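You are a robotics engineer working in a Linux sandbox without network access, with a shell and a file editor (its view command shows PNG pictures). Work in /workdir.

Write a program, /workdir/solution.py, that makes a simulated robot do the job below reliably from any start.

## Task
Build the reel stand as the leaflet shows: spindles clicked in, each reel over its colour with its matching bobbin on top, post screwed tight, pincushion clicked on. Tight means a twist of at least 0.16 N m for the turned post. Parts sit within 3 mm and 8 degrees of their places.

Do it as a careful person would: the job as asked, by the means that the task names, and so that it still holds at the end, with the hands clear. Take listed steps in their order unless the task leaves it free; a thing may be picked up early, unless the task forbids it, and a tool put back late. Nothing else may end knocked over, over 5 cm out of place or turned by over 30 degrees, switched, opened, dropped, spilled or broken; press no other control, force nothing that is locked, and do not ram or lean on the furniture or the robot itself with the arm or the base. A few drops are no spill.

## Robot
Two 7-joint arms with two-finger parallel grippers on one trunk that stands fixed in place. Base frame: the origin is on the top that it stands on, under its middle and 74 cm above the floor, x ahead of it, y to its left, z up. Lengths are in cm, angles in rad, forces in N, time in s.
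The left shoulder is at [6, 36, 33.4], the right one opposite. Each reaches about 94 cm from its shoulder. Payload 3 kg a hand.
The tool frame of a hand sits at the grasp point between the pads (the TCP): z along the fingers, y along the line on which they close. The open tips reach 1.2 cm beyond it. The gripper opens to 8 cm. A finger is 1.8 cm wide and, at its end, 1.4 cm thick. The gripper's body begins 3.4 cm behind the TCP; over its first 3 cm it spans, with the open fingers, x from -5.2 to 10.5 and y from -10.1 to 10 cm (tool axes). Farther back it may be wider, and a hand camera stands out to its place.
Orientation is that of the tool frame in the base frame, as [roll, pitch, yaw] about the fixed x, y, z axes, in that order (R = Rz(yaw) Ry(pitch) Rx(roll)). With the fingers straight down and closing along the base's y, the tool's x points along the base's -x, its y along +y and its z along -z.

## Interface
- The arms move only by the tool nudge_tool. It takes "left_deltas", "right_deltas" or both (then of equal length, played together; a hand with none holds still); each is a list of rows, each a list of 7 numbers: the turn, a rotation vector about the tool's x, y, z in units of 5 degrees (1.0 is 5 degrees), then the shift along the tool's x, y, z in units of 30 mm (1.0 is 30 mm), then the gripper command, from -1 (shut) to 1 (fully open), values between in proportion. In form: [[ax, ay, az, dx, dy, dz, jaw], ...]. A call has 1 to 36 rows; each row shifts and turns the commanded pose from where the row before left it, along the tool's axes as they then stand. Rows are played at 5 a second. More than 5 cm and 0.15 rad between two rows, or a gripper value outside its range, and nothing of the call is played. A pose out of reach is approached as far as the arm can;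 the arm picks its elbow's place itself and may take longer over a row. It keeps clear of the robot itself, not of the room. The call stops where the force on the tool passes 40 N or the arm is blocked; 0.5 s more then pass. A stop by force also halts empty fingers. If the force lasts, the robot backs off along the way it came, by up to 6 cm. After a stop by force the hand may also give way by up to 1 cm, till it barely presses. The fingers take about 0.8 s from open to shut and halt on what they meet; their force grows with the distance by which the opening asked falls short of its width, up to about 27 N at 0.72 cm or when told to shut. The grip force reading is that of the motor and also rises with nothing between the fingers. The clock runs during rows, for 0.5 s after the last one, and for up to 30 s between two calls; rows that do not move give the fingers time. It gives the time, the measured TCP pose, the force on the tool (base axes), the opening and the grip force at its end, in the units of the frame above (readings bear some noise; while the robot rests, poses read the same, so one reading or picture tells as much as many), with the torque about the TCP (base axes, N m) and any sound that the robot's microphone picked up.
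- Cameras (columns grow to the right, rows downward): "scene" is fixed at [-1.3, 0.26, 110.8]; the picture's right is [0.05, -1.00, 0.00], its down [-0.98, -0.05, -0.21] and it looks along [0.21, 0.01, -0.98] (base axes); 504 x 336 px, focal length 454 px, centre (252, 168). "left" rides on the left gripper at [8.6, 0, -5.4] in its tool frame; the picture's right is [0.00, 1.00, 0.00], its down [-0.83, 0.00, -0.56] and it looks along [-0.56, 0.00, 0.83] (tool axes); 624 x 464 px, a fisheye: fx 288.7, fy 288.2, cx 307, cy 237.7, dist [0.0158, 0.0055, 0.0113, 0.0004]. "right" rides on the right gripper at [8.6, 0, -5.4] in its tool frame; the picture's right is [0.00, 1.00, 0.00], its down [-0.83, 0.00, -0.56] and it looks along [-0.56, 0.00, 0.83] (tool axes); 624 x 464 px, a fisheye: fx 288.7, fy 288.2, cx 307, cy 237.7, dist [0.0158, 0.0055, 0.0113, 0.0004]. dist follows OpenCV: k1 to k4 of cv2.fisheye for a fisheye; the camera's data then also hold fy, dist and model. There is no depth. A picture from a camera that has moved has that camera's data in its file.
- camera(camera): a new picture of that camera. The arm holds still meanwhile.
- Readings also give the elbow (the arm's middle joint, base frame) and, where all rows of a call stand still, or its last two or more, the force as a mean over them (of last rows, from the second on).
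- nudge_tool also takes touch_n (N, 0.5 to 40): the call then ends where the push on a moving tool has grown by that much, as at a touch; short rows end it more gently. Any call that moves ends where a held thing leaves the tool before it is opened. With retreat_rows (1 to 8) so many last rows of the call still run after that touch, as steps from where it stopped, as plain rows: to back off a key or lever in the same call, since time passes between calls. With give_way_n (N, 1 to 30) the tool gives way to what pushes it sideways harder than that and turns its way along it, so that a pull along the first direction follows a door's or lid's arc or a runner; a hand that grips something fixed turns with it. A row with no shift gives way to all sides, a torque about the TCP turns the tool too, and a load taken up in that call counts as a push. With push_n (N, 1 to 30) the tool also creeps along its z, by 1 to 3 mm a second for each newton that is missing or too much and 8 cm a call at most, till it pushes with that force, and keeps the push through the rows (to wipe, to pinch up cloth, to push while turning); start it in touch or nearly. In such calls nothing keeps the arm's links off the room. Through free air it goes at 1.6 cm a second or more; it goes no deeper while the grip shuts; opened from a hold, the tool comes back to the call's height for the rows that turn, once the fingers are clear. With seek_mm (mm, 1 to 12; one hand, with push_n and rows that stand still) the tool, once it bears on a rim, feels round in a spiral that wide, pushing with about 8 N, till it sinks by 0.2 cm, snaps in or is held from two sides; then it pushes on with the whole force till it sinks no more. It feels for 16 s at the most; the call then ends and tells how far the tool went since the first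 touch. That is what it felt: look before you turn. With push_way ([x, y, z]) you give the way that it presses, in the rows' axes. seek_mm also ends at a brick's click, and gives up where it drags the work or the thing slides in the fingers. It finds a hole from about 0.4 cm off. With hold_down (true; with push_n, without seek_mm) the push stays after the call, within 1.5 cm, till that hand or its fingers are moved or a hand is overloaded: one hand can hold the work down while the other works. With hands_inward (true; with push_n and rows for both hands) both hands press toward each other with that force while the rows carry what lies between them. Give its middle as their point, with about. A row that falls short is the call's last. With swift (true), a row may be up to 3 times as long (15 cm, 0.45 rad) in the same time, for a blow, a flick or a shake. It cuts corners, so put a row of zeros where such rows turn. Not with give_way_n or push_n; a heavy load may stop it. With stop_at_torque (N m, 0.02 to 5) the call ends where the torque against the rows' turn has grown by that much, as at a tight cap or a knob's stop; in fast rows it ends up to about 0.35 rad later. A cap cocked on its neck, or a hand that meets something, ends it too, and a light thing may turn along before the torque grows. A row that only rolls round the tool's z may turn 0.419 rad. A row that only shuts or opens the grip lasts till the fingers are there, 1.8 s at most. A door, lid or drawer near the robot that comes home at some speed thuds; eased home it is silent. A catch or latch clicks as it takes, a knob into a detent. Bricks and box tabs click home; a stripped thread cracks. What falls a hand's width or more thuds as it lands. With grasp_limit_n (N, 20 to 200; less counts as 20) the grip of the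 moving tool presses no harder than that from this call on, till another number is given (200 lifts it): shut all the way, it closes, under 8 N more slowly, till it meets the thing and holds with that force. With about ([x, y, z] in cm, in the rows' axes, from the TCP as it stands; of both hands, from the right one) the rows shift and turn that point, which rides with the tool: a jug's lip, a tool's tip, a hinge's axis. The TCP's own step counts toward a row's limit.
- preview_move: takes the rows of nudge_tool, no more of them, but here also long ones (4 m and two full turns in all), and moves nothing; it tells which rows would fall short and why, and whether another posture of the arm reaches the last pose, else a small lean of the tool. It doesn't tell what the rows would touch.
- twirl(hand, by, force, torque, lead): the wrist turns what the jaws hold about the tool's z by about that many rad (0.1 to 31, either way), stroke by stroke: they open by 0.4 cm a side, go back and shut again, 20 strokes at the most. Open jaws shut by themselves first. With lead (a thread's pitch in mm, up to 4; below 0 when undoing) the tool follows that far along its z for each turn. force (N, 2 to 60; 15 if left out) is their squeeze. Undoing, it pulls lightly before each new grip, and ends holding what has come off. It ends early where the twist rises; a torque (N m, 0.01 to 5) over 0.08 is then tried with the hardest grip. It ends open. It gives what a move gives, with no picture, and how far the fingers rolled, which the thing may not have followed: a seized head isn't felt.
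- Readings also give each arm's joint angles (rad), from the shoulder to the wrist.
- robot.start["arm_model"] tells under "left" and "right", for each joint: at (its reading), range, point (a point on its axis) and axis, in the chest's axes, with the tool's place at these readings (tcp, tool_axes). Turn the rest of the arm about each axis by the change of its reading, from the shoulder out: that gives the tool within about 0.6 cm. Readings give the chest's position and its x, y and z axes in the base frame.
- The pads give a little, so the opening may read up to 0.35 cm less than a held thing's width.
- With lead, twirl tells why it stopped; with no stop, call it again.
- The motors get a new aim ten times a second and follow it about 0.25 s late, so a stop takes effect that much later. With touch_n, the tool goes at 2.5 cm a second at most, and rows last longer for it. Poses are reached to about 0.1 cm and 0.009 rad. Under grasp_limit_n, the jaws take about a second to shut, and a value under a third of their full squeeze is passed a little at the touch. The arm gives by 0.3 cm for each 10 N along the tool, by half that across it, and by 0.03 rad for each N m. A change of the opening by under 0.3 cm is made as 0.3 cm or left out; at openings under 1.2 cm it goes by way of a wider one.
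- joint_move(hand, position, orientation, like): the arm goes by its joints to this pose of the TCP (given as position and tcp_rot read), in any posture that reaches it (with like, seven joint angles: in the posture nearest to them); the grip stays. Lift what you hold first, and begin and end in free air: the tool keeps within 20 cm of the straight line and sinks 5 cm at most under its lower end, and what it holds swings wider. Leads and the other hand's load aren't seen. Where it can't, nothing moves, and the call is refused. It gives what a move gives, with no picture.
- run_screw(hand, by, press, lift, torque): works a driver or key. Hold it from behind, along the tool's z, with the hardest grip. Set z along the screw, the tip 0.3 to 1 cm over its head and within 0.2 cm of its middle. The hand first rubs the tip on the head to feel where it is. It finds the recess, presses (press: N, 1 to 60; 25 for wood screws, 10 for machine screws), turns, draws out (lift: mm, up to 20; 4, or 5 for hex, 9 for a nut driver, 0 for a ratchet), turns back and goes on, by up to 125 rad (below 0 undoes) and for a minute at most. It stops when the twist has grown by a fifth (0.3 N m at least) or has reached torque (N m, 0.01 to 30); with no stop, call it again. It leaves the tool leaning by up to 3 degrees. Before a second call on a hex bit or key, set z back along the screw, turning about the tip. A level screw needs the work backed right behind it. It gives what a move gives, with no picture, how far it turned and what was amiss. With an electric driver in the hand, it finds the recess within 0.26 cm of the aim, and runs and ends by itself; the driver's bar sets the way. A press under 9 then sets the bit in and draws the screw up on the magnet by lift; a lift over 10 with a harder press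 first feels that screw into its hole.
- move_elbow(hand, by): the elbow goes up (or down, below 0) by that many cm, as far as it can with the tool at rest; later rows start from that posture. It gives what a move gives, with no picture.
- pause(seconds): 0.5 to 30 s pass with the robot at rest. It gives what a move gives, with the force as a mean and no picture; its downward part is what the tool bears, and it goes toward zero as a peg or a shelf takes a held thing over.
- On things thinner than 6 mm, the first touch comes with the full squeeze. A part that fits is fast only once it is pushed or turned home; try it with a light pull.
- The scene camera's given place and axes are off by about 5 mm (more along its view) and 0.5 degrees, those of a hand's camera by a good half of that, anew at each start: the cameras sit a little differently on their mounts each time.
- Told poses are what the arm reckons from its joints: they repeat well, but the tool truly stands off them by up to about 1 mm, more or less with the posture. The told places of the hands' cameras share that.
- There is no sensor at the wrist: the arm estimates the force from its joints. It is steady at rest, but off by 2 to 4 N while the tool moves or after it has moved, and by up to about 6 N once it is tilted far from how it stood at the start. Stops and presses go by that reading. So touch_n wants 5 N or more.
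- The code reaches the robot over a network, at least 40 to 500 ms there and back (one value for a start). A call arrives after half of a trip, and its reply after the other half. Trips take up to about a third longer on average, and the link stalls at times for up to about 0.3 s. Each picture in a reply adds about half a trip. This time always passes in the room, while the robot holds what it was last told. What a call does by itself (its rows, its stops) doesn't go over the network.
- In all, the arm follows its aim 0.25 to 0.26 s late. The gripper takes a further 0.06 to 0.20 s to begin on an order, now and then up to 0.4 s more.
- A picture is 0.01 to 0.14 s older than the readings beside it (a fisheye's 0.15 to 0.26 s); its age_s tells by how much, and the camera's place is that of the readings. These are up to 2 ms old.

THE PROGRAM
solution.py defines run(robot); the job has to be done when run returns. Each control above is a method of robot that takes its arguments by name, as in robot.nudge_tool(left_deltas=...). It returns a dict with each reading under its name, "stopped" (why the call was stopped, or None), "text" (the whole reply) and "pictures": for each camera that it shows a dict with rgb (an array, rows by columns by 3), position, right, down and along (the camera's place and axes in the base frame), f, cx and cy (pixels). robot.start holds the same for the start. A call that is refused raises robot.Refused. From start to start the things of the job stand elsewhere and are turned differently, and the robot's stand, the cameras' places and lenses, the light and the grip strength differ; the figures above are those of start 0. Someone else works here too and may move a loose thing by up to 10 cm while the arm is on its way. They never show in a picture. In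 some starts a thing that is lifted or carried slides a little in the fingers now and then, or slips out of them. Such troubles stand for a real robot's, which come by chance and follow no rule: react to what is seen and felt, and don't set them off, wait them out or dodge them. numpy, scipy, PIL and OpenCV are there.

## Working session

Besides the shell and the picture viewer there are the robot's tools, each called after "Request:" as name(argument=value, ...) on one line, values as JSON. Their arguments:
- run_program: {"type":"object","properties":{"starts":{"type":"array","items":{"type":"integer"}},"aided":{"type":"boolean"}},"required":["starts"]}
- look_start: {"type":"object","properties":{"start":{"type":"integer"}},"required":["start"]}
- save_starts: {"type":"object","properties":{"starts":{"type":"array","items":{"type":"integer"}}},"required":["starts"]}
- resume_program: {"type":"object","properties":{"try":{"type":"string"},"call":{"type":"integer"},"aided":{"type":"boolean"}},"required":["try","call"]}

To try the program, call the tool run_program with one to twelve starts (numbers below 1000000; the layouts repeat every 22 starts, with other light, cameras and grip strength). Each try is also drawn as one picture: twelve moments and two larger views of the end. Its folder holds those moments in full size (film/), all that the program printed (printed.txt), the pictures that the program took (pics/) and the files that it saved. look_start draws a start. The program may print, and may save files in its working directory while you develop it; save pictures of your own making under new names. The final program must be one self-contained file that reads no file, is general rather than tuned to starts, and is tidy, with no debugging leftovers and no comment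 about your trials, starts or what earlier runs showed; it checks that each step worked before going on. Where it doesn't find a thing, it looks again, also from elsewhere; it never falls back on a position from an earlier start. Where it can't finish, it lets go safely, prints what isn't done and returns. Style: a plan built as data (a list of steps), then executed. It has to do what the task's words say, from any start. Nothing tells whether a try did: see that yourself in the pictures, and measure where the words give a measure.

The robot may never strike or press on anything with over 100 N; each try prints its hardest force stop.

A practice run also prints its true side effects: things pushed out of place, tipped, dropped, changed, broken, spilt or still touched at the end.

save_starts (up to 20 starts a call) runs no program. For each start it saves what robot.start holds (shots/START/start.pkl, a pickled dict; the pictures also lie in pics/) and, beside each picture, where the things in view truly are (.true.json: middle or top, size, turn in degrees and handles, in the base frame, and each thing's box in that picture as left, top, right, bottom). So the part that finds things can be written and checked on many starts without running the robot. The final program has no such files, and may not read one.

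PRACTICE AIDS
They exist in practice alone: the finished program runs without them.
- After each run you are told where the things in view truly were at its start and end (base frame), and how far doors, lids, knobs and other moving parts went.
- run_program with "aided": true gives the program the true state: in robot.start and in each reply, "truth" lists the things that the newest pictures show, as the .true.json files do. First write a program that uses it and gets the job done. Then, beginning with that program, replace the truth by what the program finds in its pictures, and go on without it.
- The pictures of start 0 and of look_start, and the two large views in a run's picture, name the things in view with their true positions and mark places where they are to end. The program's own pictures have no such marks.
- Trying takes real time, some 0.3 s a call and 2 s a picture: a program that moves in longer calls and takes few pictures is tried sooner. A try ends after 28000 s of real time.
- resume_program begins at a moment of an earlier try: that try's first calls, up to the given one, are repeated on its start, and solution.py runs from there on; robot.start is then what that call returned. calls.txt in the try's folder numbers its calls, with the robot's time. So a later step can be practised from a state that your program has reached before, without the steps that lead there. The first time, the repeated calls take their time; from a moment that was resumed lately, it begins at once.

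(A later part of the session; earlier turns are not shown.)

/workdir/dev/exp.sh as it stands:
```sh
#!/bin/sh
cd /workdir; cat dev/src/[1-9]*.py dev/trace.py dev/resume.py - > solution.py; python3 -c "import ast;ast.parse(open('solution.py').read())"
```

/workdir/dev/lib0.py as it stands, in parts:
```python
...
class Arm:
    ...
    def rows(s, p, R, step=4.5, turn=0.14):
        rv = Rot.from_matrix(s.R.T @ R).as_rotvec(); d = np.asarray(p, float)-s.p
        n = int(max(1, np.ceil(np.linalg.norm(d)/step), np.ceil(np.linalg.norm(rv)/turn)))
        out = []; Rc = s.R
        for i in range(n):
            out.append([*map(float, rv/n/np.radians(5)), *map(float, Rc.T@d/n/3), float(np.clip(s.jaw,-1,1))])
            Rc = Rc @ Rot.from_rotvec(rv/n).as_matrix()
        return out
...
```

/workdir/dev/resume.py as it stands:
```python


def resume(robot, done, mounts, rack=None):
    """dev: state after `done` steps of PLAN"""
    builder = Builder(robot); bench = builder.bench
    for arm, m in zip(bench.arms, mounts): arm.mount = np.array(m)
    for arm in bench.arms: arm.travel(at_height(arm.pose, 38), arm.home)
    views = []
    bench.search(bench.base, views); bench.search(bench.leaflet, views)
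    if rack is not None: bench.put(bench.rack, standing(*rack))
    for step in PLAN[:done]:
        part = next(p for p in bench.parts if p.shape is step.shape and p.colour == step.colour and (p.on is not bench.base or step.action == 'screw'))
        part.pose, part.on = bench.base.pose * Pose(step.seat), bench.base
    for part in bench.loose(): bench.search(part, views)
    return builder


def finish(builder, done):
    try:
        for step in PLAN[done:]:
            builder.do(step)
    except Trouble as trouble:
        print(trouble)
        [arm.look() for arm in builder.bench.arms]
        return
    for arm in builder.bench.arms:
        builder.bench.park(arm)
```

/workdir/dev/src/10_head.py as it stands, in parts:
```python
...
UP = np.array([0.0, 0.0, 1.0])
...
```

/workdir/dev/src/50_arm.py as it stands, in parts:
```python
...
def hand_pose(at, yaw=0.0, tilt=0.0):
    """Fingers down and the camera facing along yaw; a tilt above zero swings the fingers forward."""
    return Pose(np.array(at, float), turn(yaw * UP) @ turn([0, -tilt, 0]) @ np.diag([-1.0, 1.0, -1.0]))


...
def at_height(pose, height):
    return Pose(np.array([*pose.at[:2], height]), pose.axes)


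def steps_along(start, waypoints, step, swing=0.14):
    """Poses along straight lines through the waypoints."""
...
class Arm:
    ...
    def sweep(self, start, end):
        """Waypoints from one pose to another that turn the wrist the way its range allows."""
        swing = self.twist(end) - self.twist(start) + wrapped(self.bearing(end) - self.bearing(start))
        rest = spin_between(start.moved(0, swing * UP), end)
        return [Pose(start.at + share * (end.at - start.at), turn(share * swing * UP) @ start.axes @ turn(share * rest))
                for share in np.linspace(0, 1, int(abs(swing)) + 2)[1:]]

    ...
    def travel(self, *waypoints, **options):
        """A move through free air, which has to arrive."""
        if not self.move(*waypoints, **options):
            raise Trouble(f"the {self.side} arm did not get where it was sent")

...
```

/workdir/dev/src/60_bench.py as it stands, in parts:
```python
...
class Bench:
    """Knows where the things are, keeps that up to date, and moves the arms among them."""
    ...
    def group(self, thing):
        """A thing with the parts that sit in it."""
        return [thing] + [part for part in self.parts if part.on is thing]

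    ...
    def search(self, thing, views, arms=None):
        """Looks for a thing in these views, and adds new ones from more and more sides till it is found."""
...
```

```bash
cd /workdir; echo 57; sed -n '/DONE green reel/,$p' runs/033_start57/log.txt | cut -c1-240 | head -40; echo 28; grep -v '^   \[' runs/033_start28/log.txt | grep -v '^confirm base\|^held\|^engaged\|^find.* None' | cut -c1-200 | head -70; echo 60; sed -n '/DONE spindle clicked into the red/,/DONE green reel/p' runs/033_start60/log.txt | cut -c1-260 | head -40
```

```text
57
DONE green reel on its spindle [-0.05  0.04  0.02] 0.93
   [442.2] r [16.69 15.28 15.77] err [ 0.08  0.08 -0.16] f [ 2.4 -0.4  1.3] tz 0.01 w 4.64   
confirm yellow reel [-0.09  0.07  0.  ] 0.87
   [448.5] r [14.27 19.68  7.15] err [-0.06  0.02  0.05] f [ 2.7  1.8 -1.4] tz 0.06 w 4.64 {'touch_n': 12}  
take yellow reel right tilt 0.3 slant 0.3 [-0.   0.   3.8] yaw 2.09 room 1.49 strain 0.19
confirm yellow reel [-0.02  0.06  0.  ] 0.87
   [451.1] r [14.24 19.76  6.6 ] err [ 0.01 -0.02  0.04] f [ 3.1  1.  -0.7] tz -0.01 w 4.64   
   [452.9] r [14.22 19.85  3.73] err [-0.01  0.07 -0.07] f [ 2.6 -0.3 -0.6] tz -0.02 w 4.64 {'touch_n': 8}  
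   [454.7] r [14.21 19.85  3.73] err [-0.01  0.    0.  ] f [ 2.7 -0.4 -0.5] tz -0.03 w 3.06   
   [456.1] r [14.22 19.83  6.21] err [ 0.01 -0.02 -0.02] f [ 1.9  0.8 -1. ] tz -0.1 w 3.06   
   [458.7] r [15.73 11.87 18.32] err [0.09 0.02 0.09] f [1.7 2.1 0.7] tz 0.04 w 3.06   
   [461.9] r [15.11 13.37 15.51] err [ 1.15 -2.68  9.98] f [ 1.2  1.9 -0.8] tz 0.11 w 0.0 {'touch_n': 12} stopped in row 2 (right hand): the held thing left the tool; the commanded pose is now the heard: thud
TROUBLE yellow reel on its spindle the yellow reel is not in the fingers
   [467.4] r [15.19 13.32 20.01] err [0.06 0.02 0.01] f [ 1.2  1.5 -0.4] tz -0.04 w 7.96   
   [472.4] r [15.14 13.29 19.91] err [ 0.01 -0.01 -0.09] f [1.  1.2 0.9] tz -0.16 w 7.96   
   [478.4] r [15.11 13.29 20.08] err [-0.02 -0.01  0.08] f [1.9 0.5 0. ] tz -0.17 w 7.96   
   [483.5] r [15.13 13.39 19.96] err [ 0.    0.09 -0.04] f [ 1.   1.8 -0.4] tz -0.08 w 7.96   
DUMP 0 yellow reel [15.128 13.302 11.78 ]
RECOVER yellow reel [15.128 13.302  0.   ] 4 0.8357964396476746 (array([26.828, 20.42 ,  1.532]), array([0.726, 0.688, 0.018])) 0.8357964396476746
TROUBLE yellow reel on its spindle no hand can get at the yellow reel
TROUBLE yellow reel on its spindle no hand can get at the yellow reel
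TROUBLE yellow reel on its spindle no hand can get at the yellow reel
TROUBLE yellow reel on its spindle no hand can get at the yellow reel
TROUBLE yellow reel on its spindle no hand can get at the yellow reel
TROUBLE yellow reel on its spindle no hand can get at the yellow reel
TROUBLE yellow reel on its spindle no hand can get at the yellow reel
   [504.9] r [ 39.5  -50.05  41.57] err [0.21 0.08 0.2 ] f [2.1 1.7 0. ] tz -0.05 w 7.96   
   [505.7] r [ 40.15 -51.9   42.24] err [0.15 0.1  0.24] f [ 1.8 -1.5 -0.4] tz -0.11 w 7.96   
28
mount [-0.021  0.121 -0.355 -0.002  0.004  0.003] 0.21794097877157906 7
mount [-0.082  0.035  0.309  0.002  0.001 -0.002] 0.1742586228004683 7
confirm rack [0.1  0.02 0.  ] 0.86
take spindle left tilt -0.0 slant -0.0 [ 0.  -0.   8.6] yaw -2.23 room 1.66 strain 0.24
confirm rack [-0.03  0.    0.  ] 0.87
DONE spindle clicked into the pink socket [0.   0.02 0.  ] 0.86
confirm rack [ 0.02 -0.01  0.  ] 0.82
take spindle left tilt -0.0 slant 0.0 [0.  0.  8.6] yaw -2.23 room 1.59 strain 0.4
confirm rack [ 0.01 -0.01  0.  ] 0.86
DONE spindle clicked into the purple socket [-0.01 -0.02 -0.06] 0.93
confirm rack [-0.01  0.08 -0.  ] 0.85
take spindle left tilt -0.0 slant 0.0 [0.  0.  8.6] yaw -2.23 room 1.62 strain 0.57
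confirm rack [ 0.01 -0.01 -0.  ] 0.83
TROUBLE spindle clicked into the blue socket the spindle is not in the fingers
DUMP 0 spindle [ 32.497 -28.385   3.05 ]
RECOVER spindle [ 32.497 -28.385   0.   ] 3 0.6899741022381558 (array([ 32.539, -28.347,   5.275]), array([-0., -0.,  1.])) 0.6899741022381558
DUMP 1 spindle [ 32.497 -28.385   3.05 ]
RECOVER spindle [ 41. -22.   0.] 4 0.7790919193393673 (array([ 32.468, -28.272,   5.41 ]), array([0., 0., 1.])) 0.7790919193393673
confirm spindle [ 0.03 -0.1   0.  ] 0.73
take spindle left tilt -0.0 slant -0.0 [0.  0.  8.6] yaw -2.23 room 1.58 strain 0.56
confirm spindle [0.03 0.01 0.  ] 0.74
DONE spindle clicked into the blue socket [-0.    0.   -0.02] 0.89
confirm rack [ 0.01 -0.01 -0.  ] 0.93
take spindle left tilt -0.0 slant -0.0 [0.  0.  8.6] yaw -1.83 room 1.39 strain 0.3
confirm rack [-0.01 -0.   -0.  ] 0.91
DONE spindle clicked into the green socket [0.01 0.04 0.06] 0.79
confirm rack [ 0.    0.03 -0.  ] 0.9
take spindle left tilt -0.0 slant -0.0 [ 0.  -0.   8.6] yaw -1.83 room 2.68 strain 0.46
confirm rack [ 0.   -0.01 -0.  ] 0.88
DONE spindle clicked into the yellow socket [0.   0.03 0.03] 0.88
confirm rack [-0.   -0.01 -0.  ] 0.91
take spindle left tilt -0.0 slant 0.0 [0.  0.  8.6] yaw -1.96 room 5.35 strain 0.62
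confirm rack [-0.01  0.   -0.  ] 0.92
DONE spindle clicked into the red socket [ 0.    0.01 -0.01] 0.92
confirm green reel [-0.17  0.03 -0.  ] 0.87
take green reel right tilt 0.55 slant 0.55 [ 0.554 -0.23   3.4  ] yaw 2.75 room 0.62 strain 0.67
confirm green reel [0.02 0.03 0.  ] 0.85
set down green reel [30. 10.  0.] tilt 0.0 slant 0.5480000848063236
confirm green reel [ 0.06 -0.02 -0.  ] 0.78
take green reel right tilt -0.0 slant -0.0 [0.  0.  4.2] yaw -3.01 room 1.8 strain 0.0
confirm green reel [0.01 0.05 0.  ] 0.87
DONE green reel on its spindle [-0.01 -0.03 -0.  ] 0.91
confirm yellow reel [-0.05  0.03  0.  ] 0.83
take yellow reel right tilt 0.0 slant 0.0 [ 0.25  -0.433  4.2  ] yaw 2.09 room 0.57 strain 1.05
confirm yellow reel [0.01 0.02 0.  ] 0.85
DONE yellow reel on its spindle [ 0.   -0.05  0.03] 0.94
confirm red reel [-0.06  0.06  0.  ] 0.82
take red reel right tilt 0.0 slant -0.0 [0.  0.  4.2] yaw 1.83 room 1.21 strain 0.47
confirm red reel [-0.01  0.01  0.  ] 0.85
TROUBLE red reel on its spindle there is no free spot for the red reel
SLID [-0.    -0.013  0.3  ] [-0.    -0.002 -1.   ] 0.93
DONE red reel on its spindle [-0.   -0.03  0.01] 0.9
confirm green bobbin [ 0.07  0.05 -0.  ] 0.9
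take green bobbin left tilt -0.0 slant -0.0 [0.304 0.397 1.4  ] yaw -2.23 room 2.59 strain 1.0
confirm green bobbin [-0.   -0.04 -0.  ] 0.87
DONE green bobbin on its spindle [-0.    0.04  0.03] 0.77
confirm yellow bobbin [0.13 0.03 0.  ] 0.85
take yellow bobbin left tilt -0.0 slant 0.0 [0.  0.  1.4] yaw -2.23 room 3.17 strain 0.74
confirm yellow bobbin [0. 0. 0.] 0.0
find yellow bobbin 1 12.0 [ 35.68 -36.8    0.  ] [ 8.88 -2.07  0.  ] 0.87
TROUBLE yellow bobbin on its spindle the yellow bobbin is not where it was
confirm yellow bobbin [-0.    0.03  0.  ] 0.86
take yellow bobbin left tilt -0.0 slant -0.0 [ 0.  -0.   1.4] yaw -1.96 room 3.55 strain 0.94
confirm yellow bobbin [-0.01 -0.02 -0.  ] 0.87
DONE yellow bobbin on its spindle [0.06 0.07 0.  ] 0.89
TROUBLE red bobbin on its spindle no hand can get at the red bobbin
TROUBLE red bobbin on its spindle no hand can get at the red bobbin
TROUBLE red bobbin on its spindle no hand can get at the red bobbin
TROUBLE red bobbin on its spindle no hand can get at the red bobbin
TROUBLE red bobbin on its spindle no hand can get at the red bobbin
60
DONE spindle clicked into the red socket [-0.01  0.03 -0.01] 0.87
   [434.7] l [39.94 52.07 42.  ] err [-0.06  0.07  0.  ] f [ 1.2 -3.  -0.1] tz 0.03 w 1.78   
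   [445.5] r [24.8  34.59 15.71] err [-0.07 -0.02 -0.33] f [-0.8  0.7  2.4] tz 0.07 w 4.6   
confirm green reel [-0.07  0.11  0.  ] 0.84
   [453.5] r [19.79 34.92  7.06] err [-0.09 -0.06 -0.04] f [0.6 0.  1.8] tz 0.1 w 4.6 {'touch_n': 12}  
take green reel right tilt 0.55 slant 0.55 [ 0.52 -0.3   3.4 ] yaw 2.62 room 1.66 strain 0.92
confirm green reel [-0.23  0.18 -0.  ] 0.69
   [457.3] r [19.54 35.15  6.56] err [0.05 0.   0.1 ] f [ 0.9 -1.   2.7] tz 0.14 w 4.6   
   [458.8] r [19.57 35.17  6.08] err [0.08 0.02 2.68] f [2.3 0.  2.9] tz 0.38 w 4.6 {'touch_n': 8}  
TROUBLE green reel on its spindle the hand met something on its way to the green reel
   [470.6] r [24.53 34.92 16.07] err [-0.05 -0.08 -0.01] f [ 1.1 -0.9  2.1] tz 0.22 w 4.6   
confirm green reel [ 0.23 -0.18  0.  ] 0.82
   [478.1] r [19.59 35.27  7.04] err [ 0.    0.   -0.06] f [-1.2 -1.2  3.7] tz 0.23 w 4.6 {'touch_n': 12}  
take green reel right tilt 0.55 slant 0.55 [ 0.578 -0.16   3.4  ] yaw 2.62 room 2.05 strain 1.04
confirm green reel [-0.2   0.15  0.  ] 0.7
   [481.5] r [19.56 35.12  6.5 ] err [-0.02 -0.06  0.04] f [0.9 0.3 3.4] tz 0.28 w 4.6   
   [483.7] r [19.62 35.23  3.4 ] err [0.04 0.05 0.  ] f [1.4 0.3 2.2] tz 0.17 w 4.6 {'touch_n': 8}  
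   [485.2] r [19.61 35.22  3.39] err [-0.01 -0.01 -0.01] f [1.3 0.3 2.4] tz 0.16 w 3.08   
   [487.0] r [19.64 35.19  5.85] err [ 0.03 -0.03 -0.04] f [ 0.6 -0.6  0.7] tz 0.11 w 3.08   
   [490.1] r [29.85 26.06 17.98] err [-0.16  0.05  0.09] f [ 3.  -0.5  0.3] tz 0.26 w 3.08   
   [498.7] r [26.43 27.58  5.15] err [ 0.07  0.05 -0.04] f [-1.2 -0.7  3. ] tz 0.1 w 3.08 {'touch_n': 12}  
set down green reel [26. 28.  0.] tilt 0.0 slant 0.5499970259628871
held [1.264 0.    3.201] [ 0.199 -0.021 -0.246] [-0.519 -0.003 -0.855] 0.91
   [502.0] r [26.42 27.58  5.15] err [0. 0. 0.] f [-1.2 -0.7  3. ] tz 0.11 w 3.08   
   [503.6] r [26.43 27.57  3.9 ] err [ 0.01 -0.01  0.01] f [ 1.2 -0.4  3. ] tz 0.34 w 3.08 {'touch_n': 8}  
   [505.6] r [26.45 27.61  3.38] err [0.03 0.03 0.09] f [ 1.2 -0.5  4.4] tz 0.17 w 3.08 {'touch_n': 6}  
   [506.9] r [26.44 27.6   3.25] err [-0.01 -0.01 -0.13] f [1.9 0.2 3. ] tz 0.13 w 4.28   
   [508.7] r [26.4  27.59  7.66] err [-0.04 -0.01  0.06] f [ 1.3 -0.3  1.1] tz 0.11 w 4.28   
   [512.3] r [30.23 26.31 16.04] err [ 0.1  -0.02 -0.  ] f [ 1.2 -1.1  1.6] tz 0.06 w 4.58   
confirm green reel [-0.03 -0.13 -0.  ] 0.74
   [519.7] r [26.31 27.83  7.1 ] err [ 0.02 -0.03  0.  ] f [ 0.4 -2.1  3.5] tz 0.0 w 4.58 {'touch_n': 12}  
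take green reel right tilt 0.0 slant 0.0 [0.  0.  4.2] yaw 2.09 room 3.0 strain 0.56
confirm green reel [0.04 0.01 0.  ] 0.82
   [523.5] r [26.3  27.77  6.56] err [0.   0.02 0.03] f [-0.2  0.2  3.6] tz 0.11 w 4.58   
   [525.5] r [26.22 27.81  4.17] err [-0.08  0.06 -0.03] f [0.7 1.6 1.8] tz 0.0 w 4.58 {'touch_n': 8}  
   [527.5] r [26.24 27.8   4.19] err [ 0.02 -0.01  0.02] f [0.7 1.7 1.8] tz 0.0 w 3.02   
   [529.3] r [26.21 27.8   6.67] err [-0.04 -0.01 -0.02] f [ 0.   0.6 -0.2] tz -0.18 w 3.02   
   [533.6] r [33.66 -1.84 18.78] err [ 0.14 -0.05  0.07] f [0.3 2.  1.2] tz -0.19 w 3.02   
confirm base [ 0.06 -0.01 -0.07] 0.88
   [537.3] r [33.57 -1.78 18.65] err [ 0.05  0.01 -0.06] f [0.3 1.8 0.9] tz -0.08 w 3.02 {'touch_n': 12}  
```

```bash
cd /workdir; grep -rh "fall short" runs/0[01]*/printed.txt runs/0[012]*/log.txt 2>/dev/null | cut -c1-420 | sort | uniq | awk 'NR%40==1' | head -8; ls runs | head -60 | tr '\n' ' '
```

```text
[20.8, 35.1, 4.2] 3.08 0.4 0.77 right hand would fall short: row 5 (row 5: the arm would meet the other arm; short by 9.9 cm and 0.0 rad; another posture of the arm reaches the last pose)
003_start0 004_start13 005_start13 006_start13 007_start0 007_start1 007_start10 007_start13 007_start14 007_start17 007_start18 007_start2 007_start21 007_start4 007_start6 007_start9 008_start1 008_start14 008_start15 008_start19 008_start20 008_start4 008_start6 008_start9 009_start4 010_start0 011_start1 012_start1 013_start1 014_start1 015_start0 016_start0 017_start0 018_start0 019_start0 020_start0 021_start0 022_start0 022_start1 022_start2 022_start3 023_start3 024_start3 025_start0 026_start26 026_start28 026_start37 026_start43 027_start44 027_start45 027_start46 027_start47 027_start48 027_start49 027_start50 027_start51 027_start52 027_start53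 027_start54 027_start55 
```

```bash
cd /workdir; sh dev/exp.sh <<'EOF'


def run(robot):
    import re
    bench = Bench(robot)
    left, right = bench.arms
    for arm in bench.arms:
        arm.travel(at_height(arm.pose, max(arm.pose.at[2], 38)), arm.home)
    foot = right.foot
    print(foot)

    def probe(arm, bearing, tilt, L, z, opening):
        # the hand points (fingers' swing) at the foot from that bearing; foot is L to the hand's left
        out = np.array([np.cos(bearing), np.sin(bearing), 0]); side = np.cross(UP, -out)
        yaw = bearing + np.pi if tilt >= 0 else bearing
        hand = lambda A: hand_pose(foot + A * out - L * side + z * UP, yaw, tilt)
        As = np.arange(17, 6.9, -0.4)
        way = arm.sweep(arm.pose, at_height(hand(24), 22))
        poses = steps_along(arm.pose, way, 30, 0.8) + [hand(24), hand(20)] + [hand(A) for A in As]
        arm.asked = opening
        text = robot.preview_move(**{f"{arm.side}_deltas": arm.rows(poses)})["text"]
        m = re.search(r"\(row (\d+): ([^;]*); short by ([\d.]+) cm and ([\d.]+)", text)
        if not m:
            return "  ok  ", ""
        k = int(m.group(1)) - 1 - (len(poses) - len(As))
        why = {"the arm would meet the other arm": "o"}.get(m.group(2), m.group(2))
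        return (f"{As[k] + float(m.group(3)):5.1f}" if k >= 0 else f"  <{-k:2d}") + (why if len(why) == 1 else "?"), text if len(why) > 1 else ""

    seen = set()
    for arm in (left, right):
        arm.travel(hand_pose([34, 0 if arm is left else -25, 30], -1.2 if arm is left else 0.3))
        for bearing in (0.77, 0.1):
            for tilt in ((0.0, 0.3, 0.55, 0.7, -0.7, -0.9, -1.1) if arm is left else (0.55, -0.7, -0.9, -1.1)):
                row = [probe(arm, bearing, tilt, L, 1.7, 3.8) for L in range(-14, 15, 2)]
                print(arm.side, bearing, f"{tilt:5.2f}", " ".join(r[0] for r in row))
                for r in row:
                    key = re.sub(r"[\d.]+", "", r[1])[-150:]
                    if r[1] and key not in seen:
                        seen.add(key); print("     ", r[1][:400])
        arm.travel(arm.home)
EOF
```

```text
(no output)
```

Request:
run_program(starts=[28], aided=true)

```text
start 28: the program ran to its end; ended at 64 s after 336 calls; force stops 0; side effects: none; picture: runs/034_start28/film.png
truly, at the start (base frame, cm): stepped base middle [22.2, -0.6, 2.4], turned -64.0 degrees; red reel middle [32.6, 25.8, 2.3], turned 173.0 degrees; yellow reel middle [12.3, 18.9, 2.3], turned 154.0 degrees; yellow bobbin middle [26.7, -34.7, 0.6], turned 165.0 degrees; green reel middle [21.9, 35.4, 2.3], turned 157.0 degrees; blue reel middle [32.2, 35.5, 2.3], turned 149.0 degrees; blue bobbin middle [25.4, -27.5, 0.6], turned 147.0 degrees; purple reel middle [22.0, 20.0, 2.3], turned 157.0 degrees; purple bobbin middle [20.2, -29.8, 0.6], turned 162.0 degrees; pink reel middle [24.1, 29.0, 2.3], turned 163.0 degrees; pink bobbin middle [21.8, -18.8, 0.6], turned -170.0 degrees; spindle middle [31.8, -19.9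, 5.4], turned -175.0 degrees; spindle middle [32.2, -24.1, 5.4], turned -175.0 degrees; spindle middle [32.5, -28.3, 5.4], turned -175.0 degrees; spindle middle [36.0, -19.6, 5.4], turned -175.0 degrees; spindle middle [36.4, -23.8, 5.4], turned -175.0 degrees
truly, at the end (base frame, cm): stepped base middle [22.2, -0.6, 2.4], turned -64.0 degrees; red reel middle [32.6, 25.8, 2.3], turned 173.0 degrees; red bobbin middle [14.2, -28.1, 0.6], turned -157.0 degrees; yellow reel middle [12.3, 18.9, 2.3], turned 154.0 degrees; yellow bobbin middle [26.7, -34.7, 0.6], turned 165.0 degrees; green reel middle [21.9, 35.4, 2.3], turned 157.0 degrees; green bobbin middle [15.1, -19.8, 0.6], turned 149.0 degrees; blue reel middle [32.2, 35.5, 2.3], turned 149.0 degrees; blue bobbin middle [25.4, -27.5, 0.6], turned 147.0 degrees; purple reel middle [22.0, 20.0, 2.3], turned 157.0 degrees; purple bobbin middle [20.2, -29.8, 0.6], turned 162.0 degrees; pink reel middle [24.1, 29.0, 2.3], turned 163.0 degrees; pink bobbin middle [21.8, -18.8, 0.6], turned -170.0 degrees; spindle middle [31.8, -19.9, 5.4], turned -175.0 degrees; spindle middle [32.2, -24.1, 5.4], turned -175.0 degrees; spindle middle [32.5, -28.3, 5.4], turned -175.0 degrees
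 32 (row 5: the arm is stretched; short by 13.1 cm and 0.0 rad; no clear posture reaches the last pose from here)
      left hand would fall short: row 5, 25, 26, 27, 28, 29, 30, 31, 32 (row 5: the arm is stretched; short by 2.9 cm and 0.0 rad; no clear posture reaches the last pose from here; it does with the tool turned by [-0.209, 0.349, 0.332] rad about the base axes)
right 0.77  0.55   8.6?   9.6?  11.5?  12.8?  13.7?  14.6?  14.4?  14.0?  13.5?  12.6?  11.5?  10.2?   9.8?   9.4?   8.5?
      right hand would fall short: row 33, 34, 35, 36 (row 33: the arm would meet the robot's body; short by 0.4 cm and 0.0 rad; no clear posture reaches the last pose from here; it does with the tool turned by [0.157, 0.157, -0.14] rad about the base axes)
      right hand would fall short: row 18, 19, 20, 21, 22, 23, 24, 25, 26, 27, 28, 29, 30, 31, 32, 33, 34, 35, 36 (row 18: joint 4, 7 at its end (1 is at the shoulder); short by 0.4 cm and 0.0 rad; no clear posture reaches the last pose from here)
      right hand would fall short: row 26, 27, 28, 29, 30, 31, 32, 33, 34, 35, 36 (row 26: joint 4, 7 at its end (1 is at the shoulder); short by 0.5 cm and 0.0 rad; no clear posture reaches the last pose from here)
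right 0.77 -0.70   8.0?   8.9?   9.4?  11.7?  13.3?  14.1?  14.5?  14.6?  14.5?  14.2?  13.3?  11.9?   9.4?   8.9?   8.0?
      right hand would fall short: row 29, 30 (row 29: the arm would meet the robot's body; short by 0.6 cm and 0.0 rad; no clear posture reaches the last pose from here; it does with the tool turned by [-0.035, 0.227, -0.122] rad about the base axes)
      right hand would fall short: row 27, 28, 29, 30 (row 27: the arm would meet the robot's body; short by 0.7 cm and 0.0 rad; no clear posture reaches the last pose from here)
right 0.77 -0.90   ok     7.9?   8.9?   9.6?  11.1?  12.0?  12.4?  12.4?  12.4?  12.0?  11.2?   9.7?   8.9?   8.0?   ok  
right 0.77 -1.10   ok     7.4?   8.5?   9.2?   9.4?  10.0?  10.4?  10.4?  10.4?  10.0?   9.3?   9.1?   8.5?   7.6?   ok  
right 0.1  0.55   8.2?   9.6?  11.4?  12.8?  13.7?  14.6?  14.4?  14.0?  13.4?  12.6?  11.4?  10.3?   9.7?   9.3?   8.5?
right 0.1 -0.70   7.6?   8.6?   9.0?  11.1?  12.8?  13.8?  14.3?  14.4?  14.4?  14.1?  13.4?  12.1?   9.7?   8.9?   8.1?
right 0.1 -0.90   ok     7.6?   8.5?   9.3?  10.6?  11.6?  12.1?  12.2?  12.2?  11.9?  11.2?   9.9?   8.9?   8.0?   ok  
right 0.1 -1.10   ok     ok     8.1?   8.8?   9.2?   9.6?  10.1?  10.2?  10.2?   9.9?   9.2?   9.0?   8.5?   7.5?   ok
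```

```bash
cd /workdir; cut -c1-230 runs/034_start28/printed.txt
```

```text
[  6. -36.   0.]
left 0.77  0.00  11.4?  12.2o  12.3?  13.4?  14.8?  15.5?  15.8?  15.8?  15.8?  15.4?  14.6?  13.8?  13.5?  12.8?  11.7?
      left hand would fall short: row 20, 21, 22, 23, 24, 25, 26, 27, 28, 29, 30 (row 20: the arm would meet the robot's body; short by 0.4 cm and 0.0 rad; no clear posture reaches the last pose from here)
      left hand would fall short: row 18, 19, 20, 21, 22, 23, 24, 25, 26, 27, 28, 29, 30 (row 18: the arm would meet the robot's body; short by 0.5 cm and 0.0 rad; no clear posture reaches the last pose from here)
      left hand would fall short: row 15, 16, 17, 18, 19, 20, 21, 22, 23, 24, 25, 26, 27, 28, 29, 30 (row 15: the arm would meet the robot's body; short by 0.4 cm and 0.0 rad; no clear posture reaches the last pose from here)
      left hand would fall short: row 12, 13, 14, 15, 16, 17, 18, 19, 20, 21, 22, 23, 24, 25, 26, 27, 28, 29, 30 (row 12: the arm would meet the robot's body; short by 0.6 cm and 0.0 rad; no clear posture reaches the last pose fro
      left hand would fall short: row 17, 18, 19, 20, 21, 22, 23, 24, 25, 26, 27, 28, 29, 30 (row 17: the arm would meet the robot's body; short by 0.6 cm and 0.0 rad; no clear posture reaches the last pose from here)
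left 0.77  0.30   9.9?  10.6?  11.0?  11.8?  13.1?  13.9?  14.2?  14.2?  14.1?  13.8?  13.1?  11.7?  11.0?  10.6?   9.8?
      left hand would fall short: row 24, 25, 26, 27, 28, 29, 30 (row 24: the arm would meet the robot's body; short by 0.5 cm and 0.0 rad; no clear posture reaches the last pose from here)
      left hand would fall short: row 22, 23, 24, 25, 26, 27, 28, 29, 30 (row 22: the arm would meet the robot's body; short by 0.4 cm and 0.0 rad; no clear posture reaches the last pose from here)
      left hand would fall short: row 21, 22, 23, 24, 25, 26, 27, 28, 29, 30 (row 21: the arm would meet the robot's body; short by 0.4 cm and 0.0 rad; no clear posture reaches the last pose from here)
      left hand would fall short: row 19, 20, 21, 22, 23, 24, 25, 26, 27, 28, 29, 30 (row 19: the arm would meet the robot's body; short by 0.4 cm and 0.0 rad; no clear posture reaches the last pose from here)
      left hand would fall short: row 16, 17, 18, 19, 20, 21, 22, 23, 24, 25, 26, 27, 28, 29, 30 (row 16: the arm would meet the robot's body; short by 0.5 cm and 0.0 rad; no clear posture reaches the last pose from here)
      left hand would fall short: row 24, 25, 26, 27, 28, 29, 30 (row 24: the arm would meet the robot's body; short by 0.4 cm and 0.0 rad; no clear posture reaches the last pose from here; it does with the tool turned by [-0.367,
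left 0.77  0.55   8.8?   9.6?  10.1?  10.4?  11.6?  12.3?  12.6?  12.6o  12.6o  12.3o  12.1o  10.5o  10.0?   9.6?   8.7?
      left hand would fall short: row 27, 28, 29, 30 (row 27: the arm would meet the robot's body; short by 0.6 cm and 0.0 rad; no clear posture reaches the last pose from here; it does with the tool turned by [-0.367, 0.384, 0.0]
      left hand would fall short: row 25, 26, 27, 28, 29, 30 (row 25: the arm would meet the robot's body; short by 0.6 cm and 0.0 rad; no clear posture reaches the last pose from here)
      left hand would fall short: row 23, 24, 25, 26, 27, 28, 29, 30 (row 23: the arm would meet the robot's body; short by 0.6 cm and 0.0 rad; no clear posture reaches the last pose from here)
left 0.77  0.70   8.4?   9.2?   9.7?  10.3?  10.7?  11.4?  11.7?  11.7?  11.7?  11.4?  10.6o  10.2o   9.6o   9.1?   8.3?
      left hand would fall short: row 26, 27, 28, 29, 30 (row 26: the arm would meet the robot's body; short by 0.6 cm and 0.0 rad; no clear posture reaches the last pose from here)
left 0.77 -0.70   8.3?   9.2?   9.7?  12.0?  13.5?  14.4?  14.7?  14.8?  14.7?  14.3?  13.4?  11.9?   9.6o   9.1?   8.2?
left 0.77 -0.90   7.5?   8.3?   9.1?   9.8?  11.3?  12.2?  12.6?  12.6?  12.6?  12.2?  11.3?   9.7?   9.1?   8.1?   ok  
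left 0.77 -1.10   ok     7.8?   8.7?   9.3?   9.5?  10.2?  10.6?  10.6?  10.5?  10.2?   9.5?   9.3?   8.6?   7.6?   ok  
      left hand would fall short: row 31, 32 (row 31: the arm would meet the robot's body; short by 0.4 cm and 0.0 rad; no clear posture reaches the last pose from here)
left 0.1  0.00   < 3?   < 3?   < 3?   < 3?  18.0o  15.3o  15.7?  15.7?  15.6?  15.5?  14.8?  13.7?  13.5?  13.0?  11.9?
      left hand would fall short: row 4, 5, 6, 7, 8, 9, 10, 11, 12, 13, 14, 15, 16, 17, 18, 19, 20, 21, 22, 23, 24, 25, 26, 27, 28, 29, 30, 31, 32 (row 4: the arm is stretched; short by 8.0 cm and 0.297 rad; no clear posture reach
left 0.1  0.30   < 3?   < 3?   < 3?   < 3?   < 3?  13.6?  14.0?  14.0?  14.0?  13.9?  13.2?  12.0?  10.9?  10.6?   9.9?
      left hand would fall short: row 4, 5, 16, 17, 18, 19, 20, 21, 22, 23, 24, 25, 26, 27, 28, 29, 30, 31, 32 (row 4: the arm is stretched; short by 0.9 cm and 0.035 rad; no clear posture reaches the last pose from here)
left 0.1  0.55   < 3?   < 3?   < 3?   < 3?   < 3?   < 3?  12.4?  12.5?  12.5?  12.3?  11.7?  10.5?   9.9?   9.6?   8.9?
      left hand would fall short: row 4, 5, 21, 22, 23, 24, 25, 26, 27, 28, 29, 30, 31, 32 (row 4: the arm is stretched; short by 0.3 cm and 0.017 rad; no clear posture reaches the last pose from here)
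left 0.1  0.70   < 3?   < 3?   < 3?   < 3?   < 3?   < 3?   < 2?  11.6?  11.6?  11.4?  10.8?  10.2?   9.7?   9.1?   8.4?
      left hand would fall short: row 4, 5, 6, 23, 24, 25, 26, 27, 28, 29, 30, 31, 32 (row 4: the arm is stretched; short by 0.9 cm and 0.035 rad; no clear posture reaches the last pose from here)
      left hand would fall short: row 5, 22, 23, 24, 25, 26, 27, 28, 29, 30, 31, 32 (row 5: the arm is stretched; short by 1.8 cm and 0.0 rad; no clear posture reaches the last pose from here)
left 0.1 -0.70   < 3?   < 3?   < 3?   < 3?   < 3?   < 3?   < 2?  14.6?  14.6?  14.3?  13.6?  12.3?  10.0?   9.1?   8.4?
      left hand would fall short: row 2, 3, 4, 14, 15, 16, 17, 18, 19, 20, 21, 22, 23, 24, 25, 26, 27, 28, 29, 30 (row 2: the arm is stretched; short by 2.1 cm and 0.07 rad; no clear posture reaches the last pose from here)
left 0.1 -0.90   < 3?   < 3?   < 3?   < 3?   < 3?   < 3?   < 3?   < 2?  12.5?  12.2?  11.5?  10.1?   9.2?   8.2?   7.5?
      left hand would fall short: row 2, 3, 4, 18, 19, 20, 21, 22, 23, 24, 25, 26, 27, 28, 29, 30 (row 2: the arm is stretched; short by 1.1 cm and 0.052 rad; no clear posture reaches the last pose from here)
left 0.1 -1.10   < 4?   < 4?   < 4?   < 4?   < 4?   < 3?   < 3?   < 2?   < 2?  10.2?   9.4?   9.2?   8.7?   7.7?   ok  
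      left hand would fall short: row 5, 6, 25, 26, 27, 28, 29, 30, 31, 32 (row 5: the arm is stretched; short by 13.1 cm and 0.0 rad; no clear posture reaches the last pose from here)
      left hand would fall short: row 5, 25, 26, 27, 28, 29, 30, 31, 32 (row 5: the arm is stretched; short by 2.9 cm and 0.0 rad; no clear posture reaches the last pose from here; it does with the tool turned by [-0.209, 0.349, 0
right 0.77  0.55   8.6?   9.6?  11.5?  12.8?  13.7?  14.6?  14.4?  14.0?  13.5?  12.6?  11.5?  10.2?   9.8?   9.4?   8.5?
      right hand would fall short: row 33, 34, 35, 36 (row 33: the arm would meet the robot's body; short by 0.4 cm and 0.0 rad; no clear posture reaches the last pose from here; it does with the tool turned by [0.157, 0.157, -0.1
      right hand would fall short: row 18, 19, 20, 21, 22, 23, 24, 25, 26, 27, 28, 29, 30, 31, 32, 33, 34, 35, 36 (row 18: joint 4, 7 at its end (1 is at the shoulder); short by 0.4 cm and 0.0 rad; no clear posture reaches the las
      right hand would fall short: row 26, 27, 28, 29, 30, 31, 32, 33, 34, 35, 36 (row 26: joint 4, 7 at its end (1 is at the shoulder); short by 0.5 cm and 0.0 rad; no clear posture reaches the last pose from here)
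right 0.77 -0.70   8.0?   8.9?   9.4?  11.7?  13.3?  14.1?  14.5?  14.6?  14.5?  14.2?  13.3?  11.9?   9.4?   8.9?   8.0?
      right hand would fall short: row 29, 30 (row 29: the arm would meet the robot's body; short by 0.6 cm and 0.0 rad; no clear posture reaches the last pose from here; it does with the tool turned by [-0.035, 0.227, -0.122] rad
      right hand would fall short: row 27, 28, 29, 30 (row 27: the arm would meet the robot's body; short by 0.7 cm and 0.0 rad; no clear posture reaches the last pose from here)
right 0.77 -0.90   ok     7.9?   8.9?   9.6?  11.1?  12.0?  12.4?  12.4?  12.4?  12.0?  11.2?   9.7?   8.9?   8.0?   ok  
right 0.77 -1.10   ok     7.4?   8.5?   9.2?   9.4?  10.0?  10.4?  10.4?  10.4?  10.0?   9.3?   9.1?   8.5?   7.6?   ok  
right 0.1  0.55   8.2?   9.6?  11.4?  12.8?  13.7?  14.6?  14.4?  14.0?  13.4?  12.6?  11.4?  10.3?   9.7?   9.3?   8.5?
right 0.1 -0.70   7.6?   8.6?   9.0?  11.1?  12.8?  13.8?  14.3?  14.4?  14.4?  14.1?  13.4?  12.1?   9.7?   8.9?   8.1?
right 0.1 -0.90   ok     7.6?   8.5?   9.3?  10.6?  11.6?  12.1?  12.2?  12.2?  11.9?  11.2?   9.9?   8.9?   8.0?   ok  
right 0.1 -1.10   ok     ok     8.1?   8.8?   9.2?   9.6?  10.1?  10.2?  10.2?   9.9?   9.2?   9.0?   8.5?   7.5?   ok  
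```

```bash
cd /workdir; for d in runs/02[67]_* runs/03[23]_*; do s=$(grep '^swung' $d/log.txt 2>/dev/null | awk '{printf "%s%s ", $2, ($4=="True"?"*":"")}' | sed 's/1\.8[0-9] /- /g'); [ -n "$s" ] && echo "$(basename $d): $s  total $(grep '^swung' $d/log.txt | awk '{t+=$2} END{print t}')"; done; sed -n '/DONE green bobbin/,/DONE yellow bobbin/p' runs/033_start47/log.txt | cut -c1-210 | head -90
```

```text
032_start44: - - - - - - - 1.15* - - - 1.1* - - 0.6* 0.11*   total 25.14
033_start45: - - - - - - 0.1* 0.66* - - - - - 0.18* - 0.07* 1.71* 0.12*   total 25.04
033_start47: - - - - - - - - - - - - - 1.01* 0.14*   total 25.19
033_start49: - - - - - - - - - - - - - 0.99* 0.22*   total 25.25
033_start56: - - - - - - 0.42* - - - 1.44* - - 0.69* - 0.43* 0.2*   total 25.39
033_start58: - - - - - - - - - - 1.43* - - 1.51* 0.29*   total 25.43
033_start59: - - - - - - - - - 0.17* - 0.17* 1.59* 1.53* - 1.3* 0.07*   total 25.19
033_start60: - - - - - - - - - - - - - 1.45* 0.6* 0.03*   total 26.15
033_start61: - - - - - - 0.14* - - - - - - - 0.83* 0.13*   total 25.16
DONE green bobbin on its spindle [ 0.02 -0.   -0.  ] 0.64
   [553.3] l [ 28.14 -29.31  16.01] err [-0.08  0.06  0.08] f [-0.7  0.3 -2.2] tz -0.01 w 3.81   
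confirm yellow bobbin [0.13 0.05 0.  ] 0.86
   [561.2] l [ 23.3  -30.9    3.92] err [-0.13 -0.1   0.12] f [-2.2  1.8 -2.8] tz 0.14 w 3.81 {'touch_n': 12}  
take yellow bobbin left tilt 0.3 slant 0.3 [ 0.    -0.     1.557] yaw -2.23 room 1.37 strain 0.38
confirm yellow bobbin [-0.01  0.02 -0.  ] 0.86
   [563.7] l [ 23.63 -30.75   3.31] err [ 0.08 -0.02 -0.02] f [-1.7  1.4 -3.1] tz 0.19 w 3.81   
   [565.2] l [ 23.5  -30.67   1.58] err [-0.05  0.06  0.02] f [-0.5  1.7 -1.5] tz 0.15 w 3.81 {'touch_n': 8}  
   [566.5] l [ 23.49 -30.66   1.57] err [-0.01  0.01 -0.01] f [-0.5  1.7 -1.4] tz 0.15 w 1.98   
   [568.1] l [ 23.48 -30.66   4.05] err [-0.02  0.01 -0.02] f [-1.9 -1.  -2.2] tz 0.08 w 1.98   
   [571.5] l [ 19.31 -13.72  16.01] err [-0.06 -0.02 -0.07] f [-0.4  1.1 -1.4] tz 0.07 w 1.98   
   [579.0] l [ 18.   -16.01   3.47] err [ 0.   -0.03  0.1 ] f [-1.9  2.  -1.2] tz 0.01 w 1.98 {'touch_n': 12}  
set down yellow bobbin [ 18. -16.   0.] tilt 0.0 slant 0.29400400479608557
held [0.439 0.    1.507] [-0.129  0.007  0.076] [-0.284 -0.001 -0.959] 1.0
   [581.5] l [ 18.05 -15.99   3.46] err [ 0.03  0.02 -0.01] f [-1.7  1.9 -1.9] tz 0.1 w 1.98   
   [582.8] l [ 17.98 -15.99   2.09] err [-0.07  0.   -0.09] f [-0.4  1.  -0.4] tz 0.16 w 1.98 {'touch_n': 8}  
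   [584.3] l [ 18.05 -15.96   1.6 ] err [0.   0.03 0.02] f [-1.   1.2 -0.8] tz 0.04 w 1.98 {'touch_n': 6}  
   [585.4] l [ 18.03 -15.96   1.61] err [-0.02  0.    0.01] f [-0.7  1.1 -1. ] tz 0.07 w 3.18   
   [586.8] l [ 18.09 -15.94   4.65] err [0.06 0.02 0.04] f [-0.4  0.6 -2.6] tz 0.0 w 3.18   
   [589.7] l [ 19.47 -13.78  16.01] err [ 0.06 -0.05  0.07] f [-0.4  0.6 -4.5] tz 0.12 w 3.78   
confirm yellow bobbin [-0.01 -0.12  0.  ] 0.88
   [597.1] l [ 17.95 -15.96   3.75] err [-0.1   0.03 -0.05] f [-1.1  0.6 -1.9] tz 0.01 w 3.78 {'touch_n': 12}  
take yellow bobbin left tilt -0.0 slant -0.0 [0.  0.  1.4] yaw -2.09 room 2.74 strain 0.38
confirm yellow bobbin [0.01 0.01 0.  ] 0.87
   [599.7] l [ 18.04 -16.12   3.16] err [-0.01 -0.02  0.01] f [-0.2  0.8 -2.1] tz 0.06 w 3.78   
   [601.1] l [ 18.05 -16.11   1.37] err [-0.   -0.01 -0.03] f [-1.6  0.7 -1.7] tz 0.11 w 3.78 {'touch_n': 8}  
   [602.4] l [ 18.08 -16.1    1.41] err [0.03 0.01 0.04] f [-1.1  0.3 -1.7] tz 0.08 w 1.95   
   [604.0] l [ 18.08 -16.09   3.86] err [-0.    0.01 -0.05] f [-0.2  1.3 -1.8] tz 0.05 w 1.95   
   [607.0] l [27.57  4.68 15.89] err [ 0.06  0.02 -0.02] f [-0.6 -0.2 -3.8] tz -0.07 w 1.95   
confirm base [-0.03  0.05  0.05] 0.89
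   [609.8] l [27.49  4.68 15.9 ] err [-0.02  0.02 -0.01] f [-0.1 -0.5 -3.7] tz 0.0 w 1.95 {'touch_n': 12}  
held [-0.005  0.     1.41 ] [ 0.552 -0.006 -0.405] [-0.019 -0.    -1.   ] 0.44
SLID [-0.016  0.098  0.777] [-0.535  0.003 -0.845] 0.58
confirm base [ 0.03 -0.01 -0.02] 0.88
   [613.6] l [27.62  5.84 15.25] err [0.02 0.02 0.05] f [ 0.2  1.2 -2. ] tz 0.05 w 1.95 {'touch_n': 8}  
   [615.6] l [27.63  5.84 14.42] err [0.03 0.02 0.02] f [-0.6  1.1 -1.7] tz 0.17 w 1.95 {'touch_n': 7}  
   [616.8] l [27.64  5.75 14.26] err [ 0.04 -0.07  1.76] f [-0.6  0.7 -1.8] tz 0.16 w 1.95 {'touch_n': 7} stopped in row 2 (left hand): the force on the tool changed by as much as was asked; the c 
engaged at [ 0.04 -0.07  1.86] (0, 0)
   [618.4] l [27.6   5.86 16.25] err [-0.04  0.11  0.05] f [-0.2  0.2 -3.9] tz 0.02 w 1.95   
held [-0.021  0.098  2.187] [ 0.052  0.006 -0.032] [-0.545  0.003 -0.838] 0.44
SLID [-0.432 -0.092  0.287] [-0.549  0.002 -0.836] 0.52
confirm base [ 0.03  0.07 -0.03] 0.86
   [621.8] l [27.64  5.94 15.08] err [ 0.01 -0.   -0.06] f [-1.  -0.3 -3.1] tz 0.21 w 1.95 {'touch_n': 8}  
   [623.5] l [27.62  5.93 14.41] err [-0.01 -0.01  0.07] f [-0.8 -1.1 -2.7] tz 0.26 w 1.95 {'touch_n': 7}  
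   [624.7] l [27.65  5.89 14.23] err [ 0.02 -0.05  1.79] f [-0.9 -0.1 -2.8] tz 0.1 w 1.95 {'touch_n': 7} stopped in row 2 (left hand): the force on the tool changed by as much as was asked; the c 
engaged at [ 0.02 -0.05  1.89] (0, 0)
   [626.2] l [27.63  5.9  16.11] err [-0.02  0.01 -0.03] f [-3.  -0.6 -3.9] tz 0.16 w 1.95   
held [-0.021  0.098  2.187] [ 0.002  0.036 -0.012] [-0.546  0.002 -0.838] 0.44
SLID [ 0.092 -0.054 -0.099] [-0.544  0.002 -0.839] 0.5
confirm base [ 0.01 -0.01  0.01] 0.86
   [629.4] l [27.67  6.06 15.21] err [0.   0.01 0.06] f [-1.5 -1.  -1.9] tz 0.13 w 1.95 {'touch_n': 8}  
   [631.3] l [27.63  6.08 14.37] err [-0.04  0.03  0.02] f [ 0.  -1.3 -0.9] tz 0.23 w 1.95 {'touch_n': 7}  
   [632.5] l [27.68  6.02 14.19] err [ 0.01 -0.03  1.74] f [ 0.1 -0.7 -1.4] tz 0.15 w 1.95 {'touch_n': 7} stopped in row 2 (left hand): the force on the tool changed by as much as was asked; the c 
engaged at [ 0.01 -0.03  1.84] (0.15, 0)
   [634.0] l [27.65  6.03 16.18] err [-0.03  0.01  0.03] f [-1.2 -1.  -3.7] tz 0.05 w 1.95   
held [-0.021  0.098  2.187] [ 0.078 -0.031 -0.054] [-0.548  0.003 -0.837] 0.55
SLID [ 0.146 -0.022 -0.1  ] [-0.55   0.003 -0.835] 0.52
confirm base [ 0.01  0.02 -0.02] 0.85
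   [637.2] l [27.64  5.92 15.1 ] err [ 0.01  0.09 -0.03] f [-1.3 -1.5 -2.7] tz 0.26 w 1.95 {'touch_n': 8}  
   [639.1] l [27.65  5.78 14.27] err [ 0.02 -0.05 -0.06] f [-1.   0.3 -1.2] tz 0.15 w 1.95 {'touch_n': 7}  
   [640.4] l [27.65  5.74 14.01] err [ 0.02 -0.09  1.58] f [-1.4 -1.6  0.6] tz 0.24 w 1.95 {'touch_n': 7} stopped in row 3 (left hand): the force on the tool changed by as much as was asked; the c 
engaged at [ 0.02 -0.09  1.68] (-0.15, 0)
   [642.0] l [27.58  5.84 16.11] err [-0.07  0.1  -0.02] f [-2.3  0.7 -2.5] tz 0.12 w 1.95   
held [-0.021  0.098  2.187] [ 0.034 -0.038 -0.032] [-0.542  0.003 -0.84 ] 0.52
SLID [ 0.012 -0.044 -0.013] [-0.541  0.004 -0.841] 0.5
confirm base [-0.02 -0.02 -0.01] 0.87
   [645.1] l [27.77  5.87 15.15] err [ 0.01 -0.04  0.03] f [-1.5  0.5 -0.3] tz 0.26 w 1.95 {'touch_n': 8}  
   [647.1] l [27.84  5.88 14.38] err [ 0.08 -0.03  0.06] f [-0.7  0.3 -0.5] tz 0.06 w 1.95 {'touch_n': 7}  
   [648.2] l [27.84  5.87 14.21] err [ 0.08 -0.04  1.79] f [-0.8 -0.3 -0.4] tz 0.11 w 1.95 {'touch_n': 7} stopped in row 2 (left hand): the force on the tool changed by as much as was asked; the c 
engaged at [ 0.08 -0.04  1.89] (0, 0.13)
   [649.8] l [27.82  5.92 16.12] err [-0.02  0.05 -0.  ] f [-1.1 -0.1 -4.1] tz 0.09 w 1.95   
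held [-0.021  0.098  2.187] [-0.007 -0.07  -0.02 ] [-0.545  0.003 -0.838] 0.48
SLID [ 0.006 -0.086 -0.031] [-0.544  0.003 -0.839] 0.49
confirm base [-0.01  0.02  0.02] 0.86
   [652.9] l [27.52  5.94 15.11] err [ 0.02 -0.04 -0.03] f [-1.4 -0.5 -2. ] tz 0.28 w 1.95 {'touch_n': 8}  
   [654.9] l [27.54  5.94 14.42] err [ 0.04 -0.04  0.08] f [-1.7  0.  -3. ] tz 0.2 w 1.95 {'touch_n': 7}  
   [656.0] l [27.53  5.98 14.21] err [0.03 0.   1.77] f [-1.3  0.  -1.8] tz 0.07 w 1.95 {'touch_n': 7} stopped in row 2 (left hand): the force on the tool changed by as much as was asked; the c 
engaged at [0.03 0.   1.87] (0, -0.13)
   [657.5] l [27.52  5.98 16.15] err [-0.01  0.    0.01] f [-1.9  0.8 -4.7] tz 0.04 w 1.95   
held [-0.021  0.098  2.187] [-0.058 -0.004  0.026] [-0.544  0.004 -0.839] 0.51
SLID [-0.107 -0.016  0.058] [-0.546  0.004 -0.838] 0.47
confirm base [ 0.03 -0.01  0.02] 0.88
   [660.7] l [27.72  6.17 15.21] err [ 0.02 -0.02  0.05] f [-2.6  0.5 -1.6] tz 0.17 w 1.95 {'touch_n': 8}  
   [662.7] l [27.69  6.21 14.36] err [-0.01  0.02  0.  ] f [-3.5  0.3 -2.2] tz 0.33 w 1.95 {'touch_n': 7}  
   [663.9] l [27.71  6.19 14.03] err [ 0.01 -0.    1.57] f [-2.   1.3 -1.8] tz 0.22 w 1.95 {'touch_n': 7} stopped in row 3 (left hand): the force on the tool changed by as much as was asked; the c 
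engaged at [ 0.01 -0.    1.67] (0.3, 0)
   [665.4] l [27.74  6.2  16.16] err [0.03 0.01 0.  ] f [-0.9  1.9 -4.7] tz 0.07 w 1.95   
held [-0.021  0.098  2.187] [ 0.013 -0.025  0.012] [-0.546  0.004 -0.838] 0.45
SLID [-0.077 -0.045  0.075] [-0.548  0.006 -0.837] 0.49
confirm base [-0.02 -0.01 -0.03] 0.86
```

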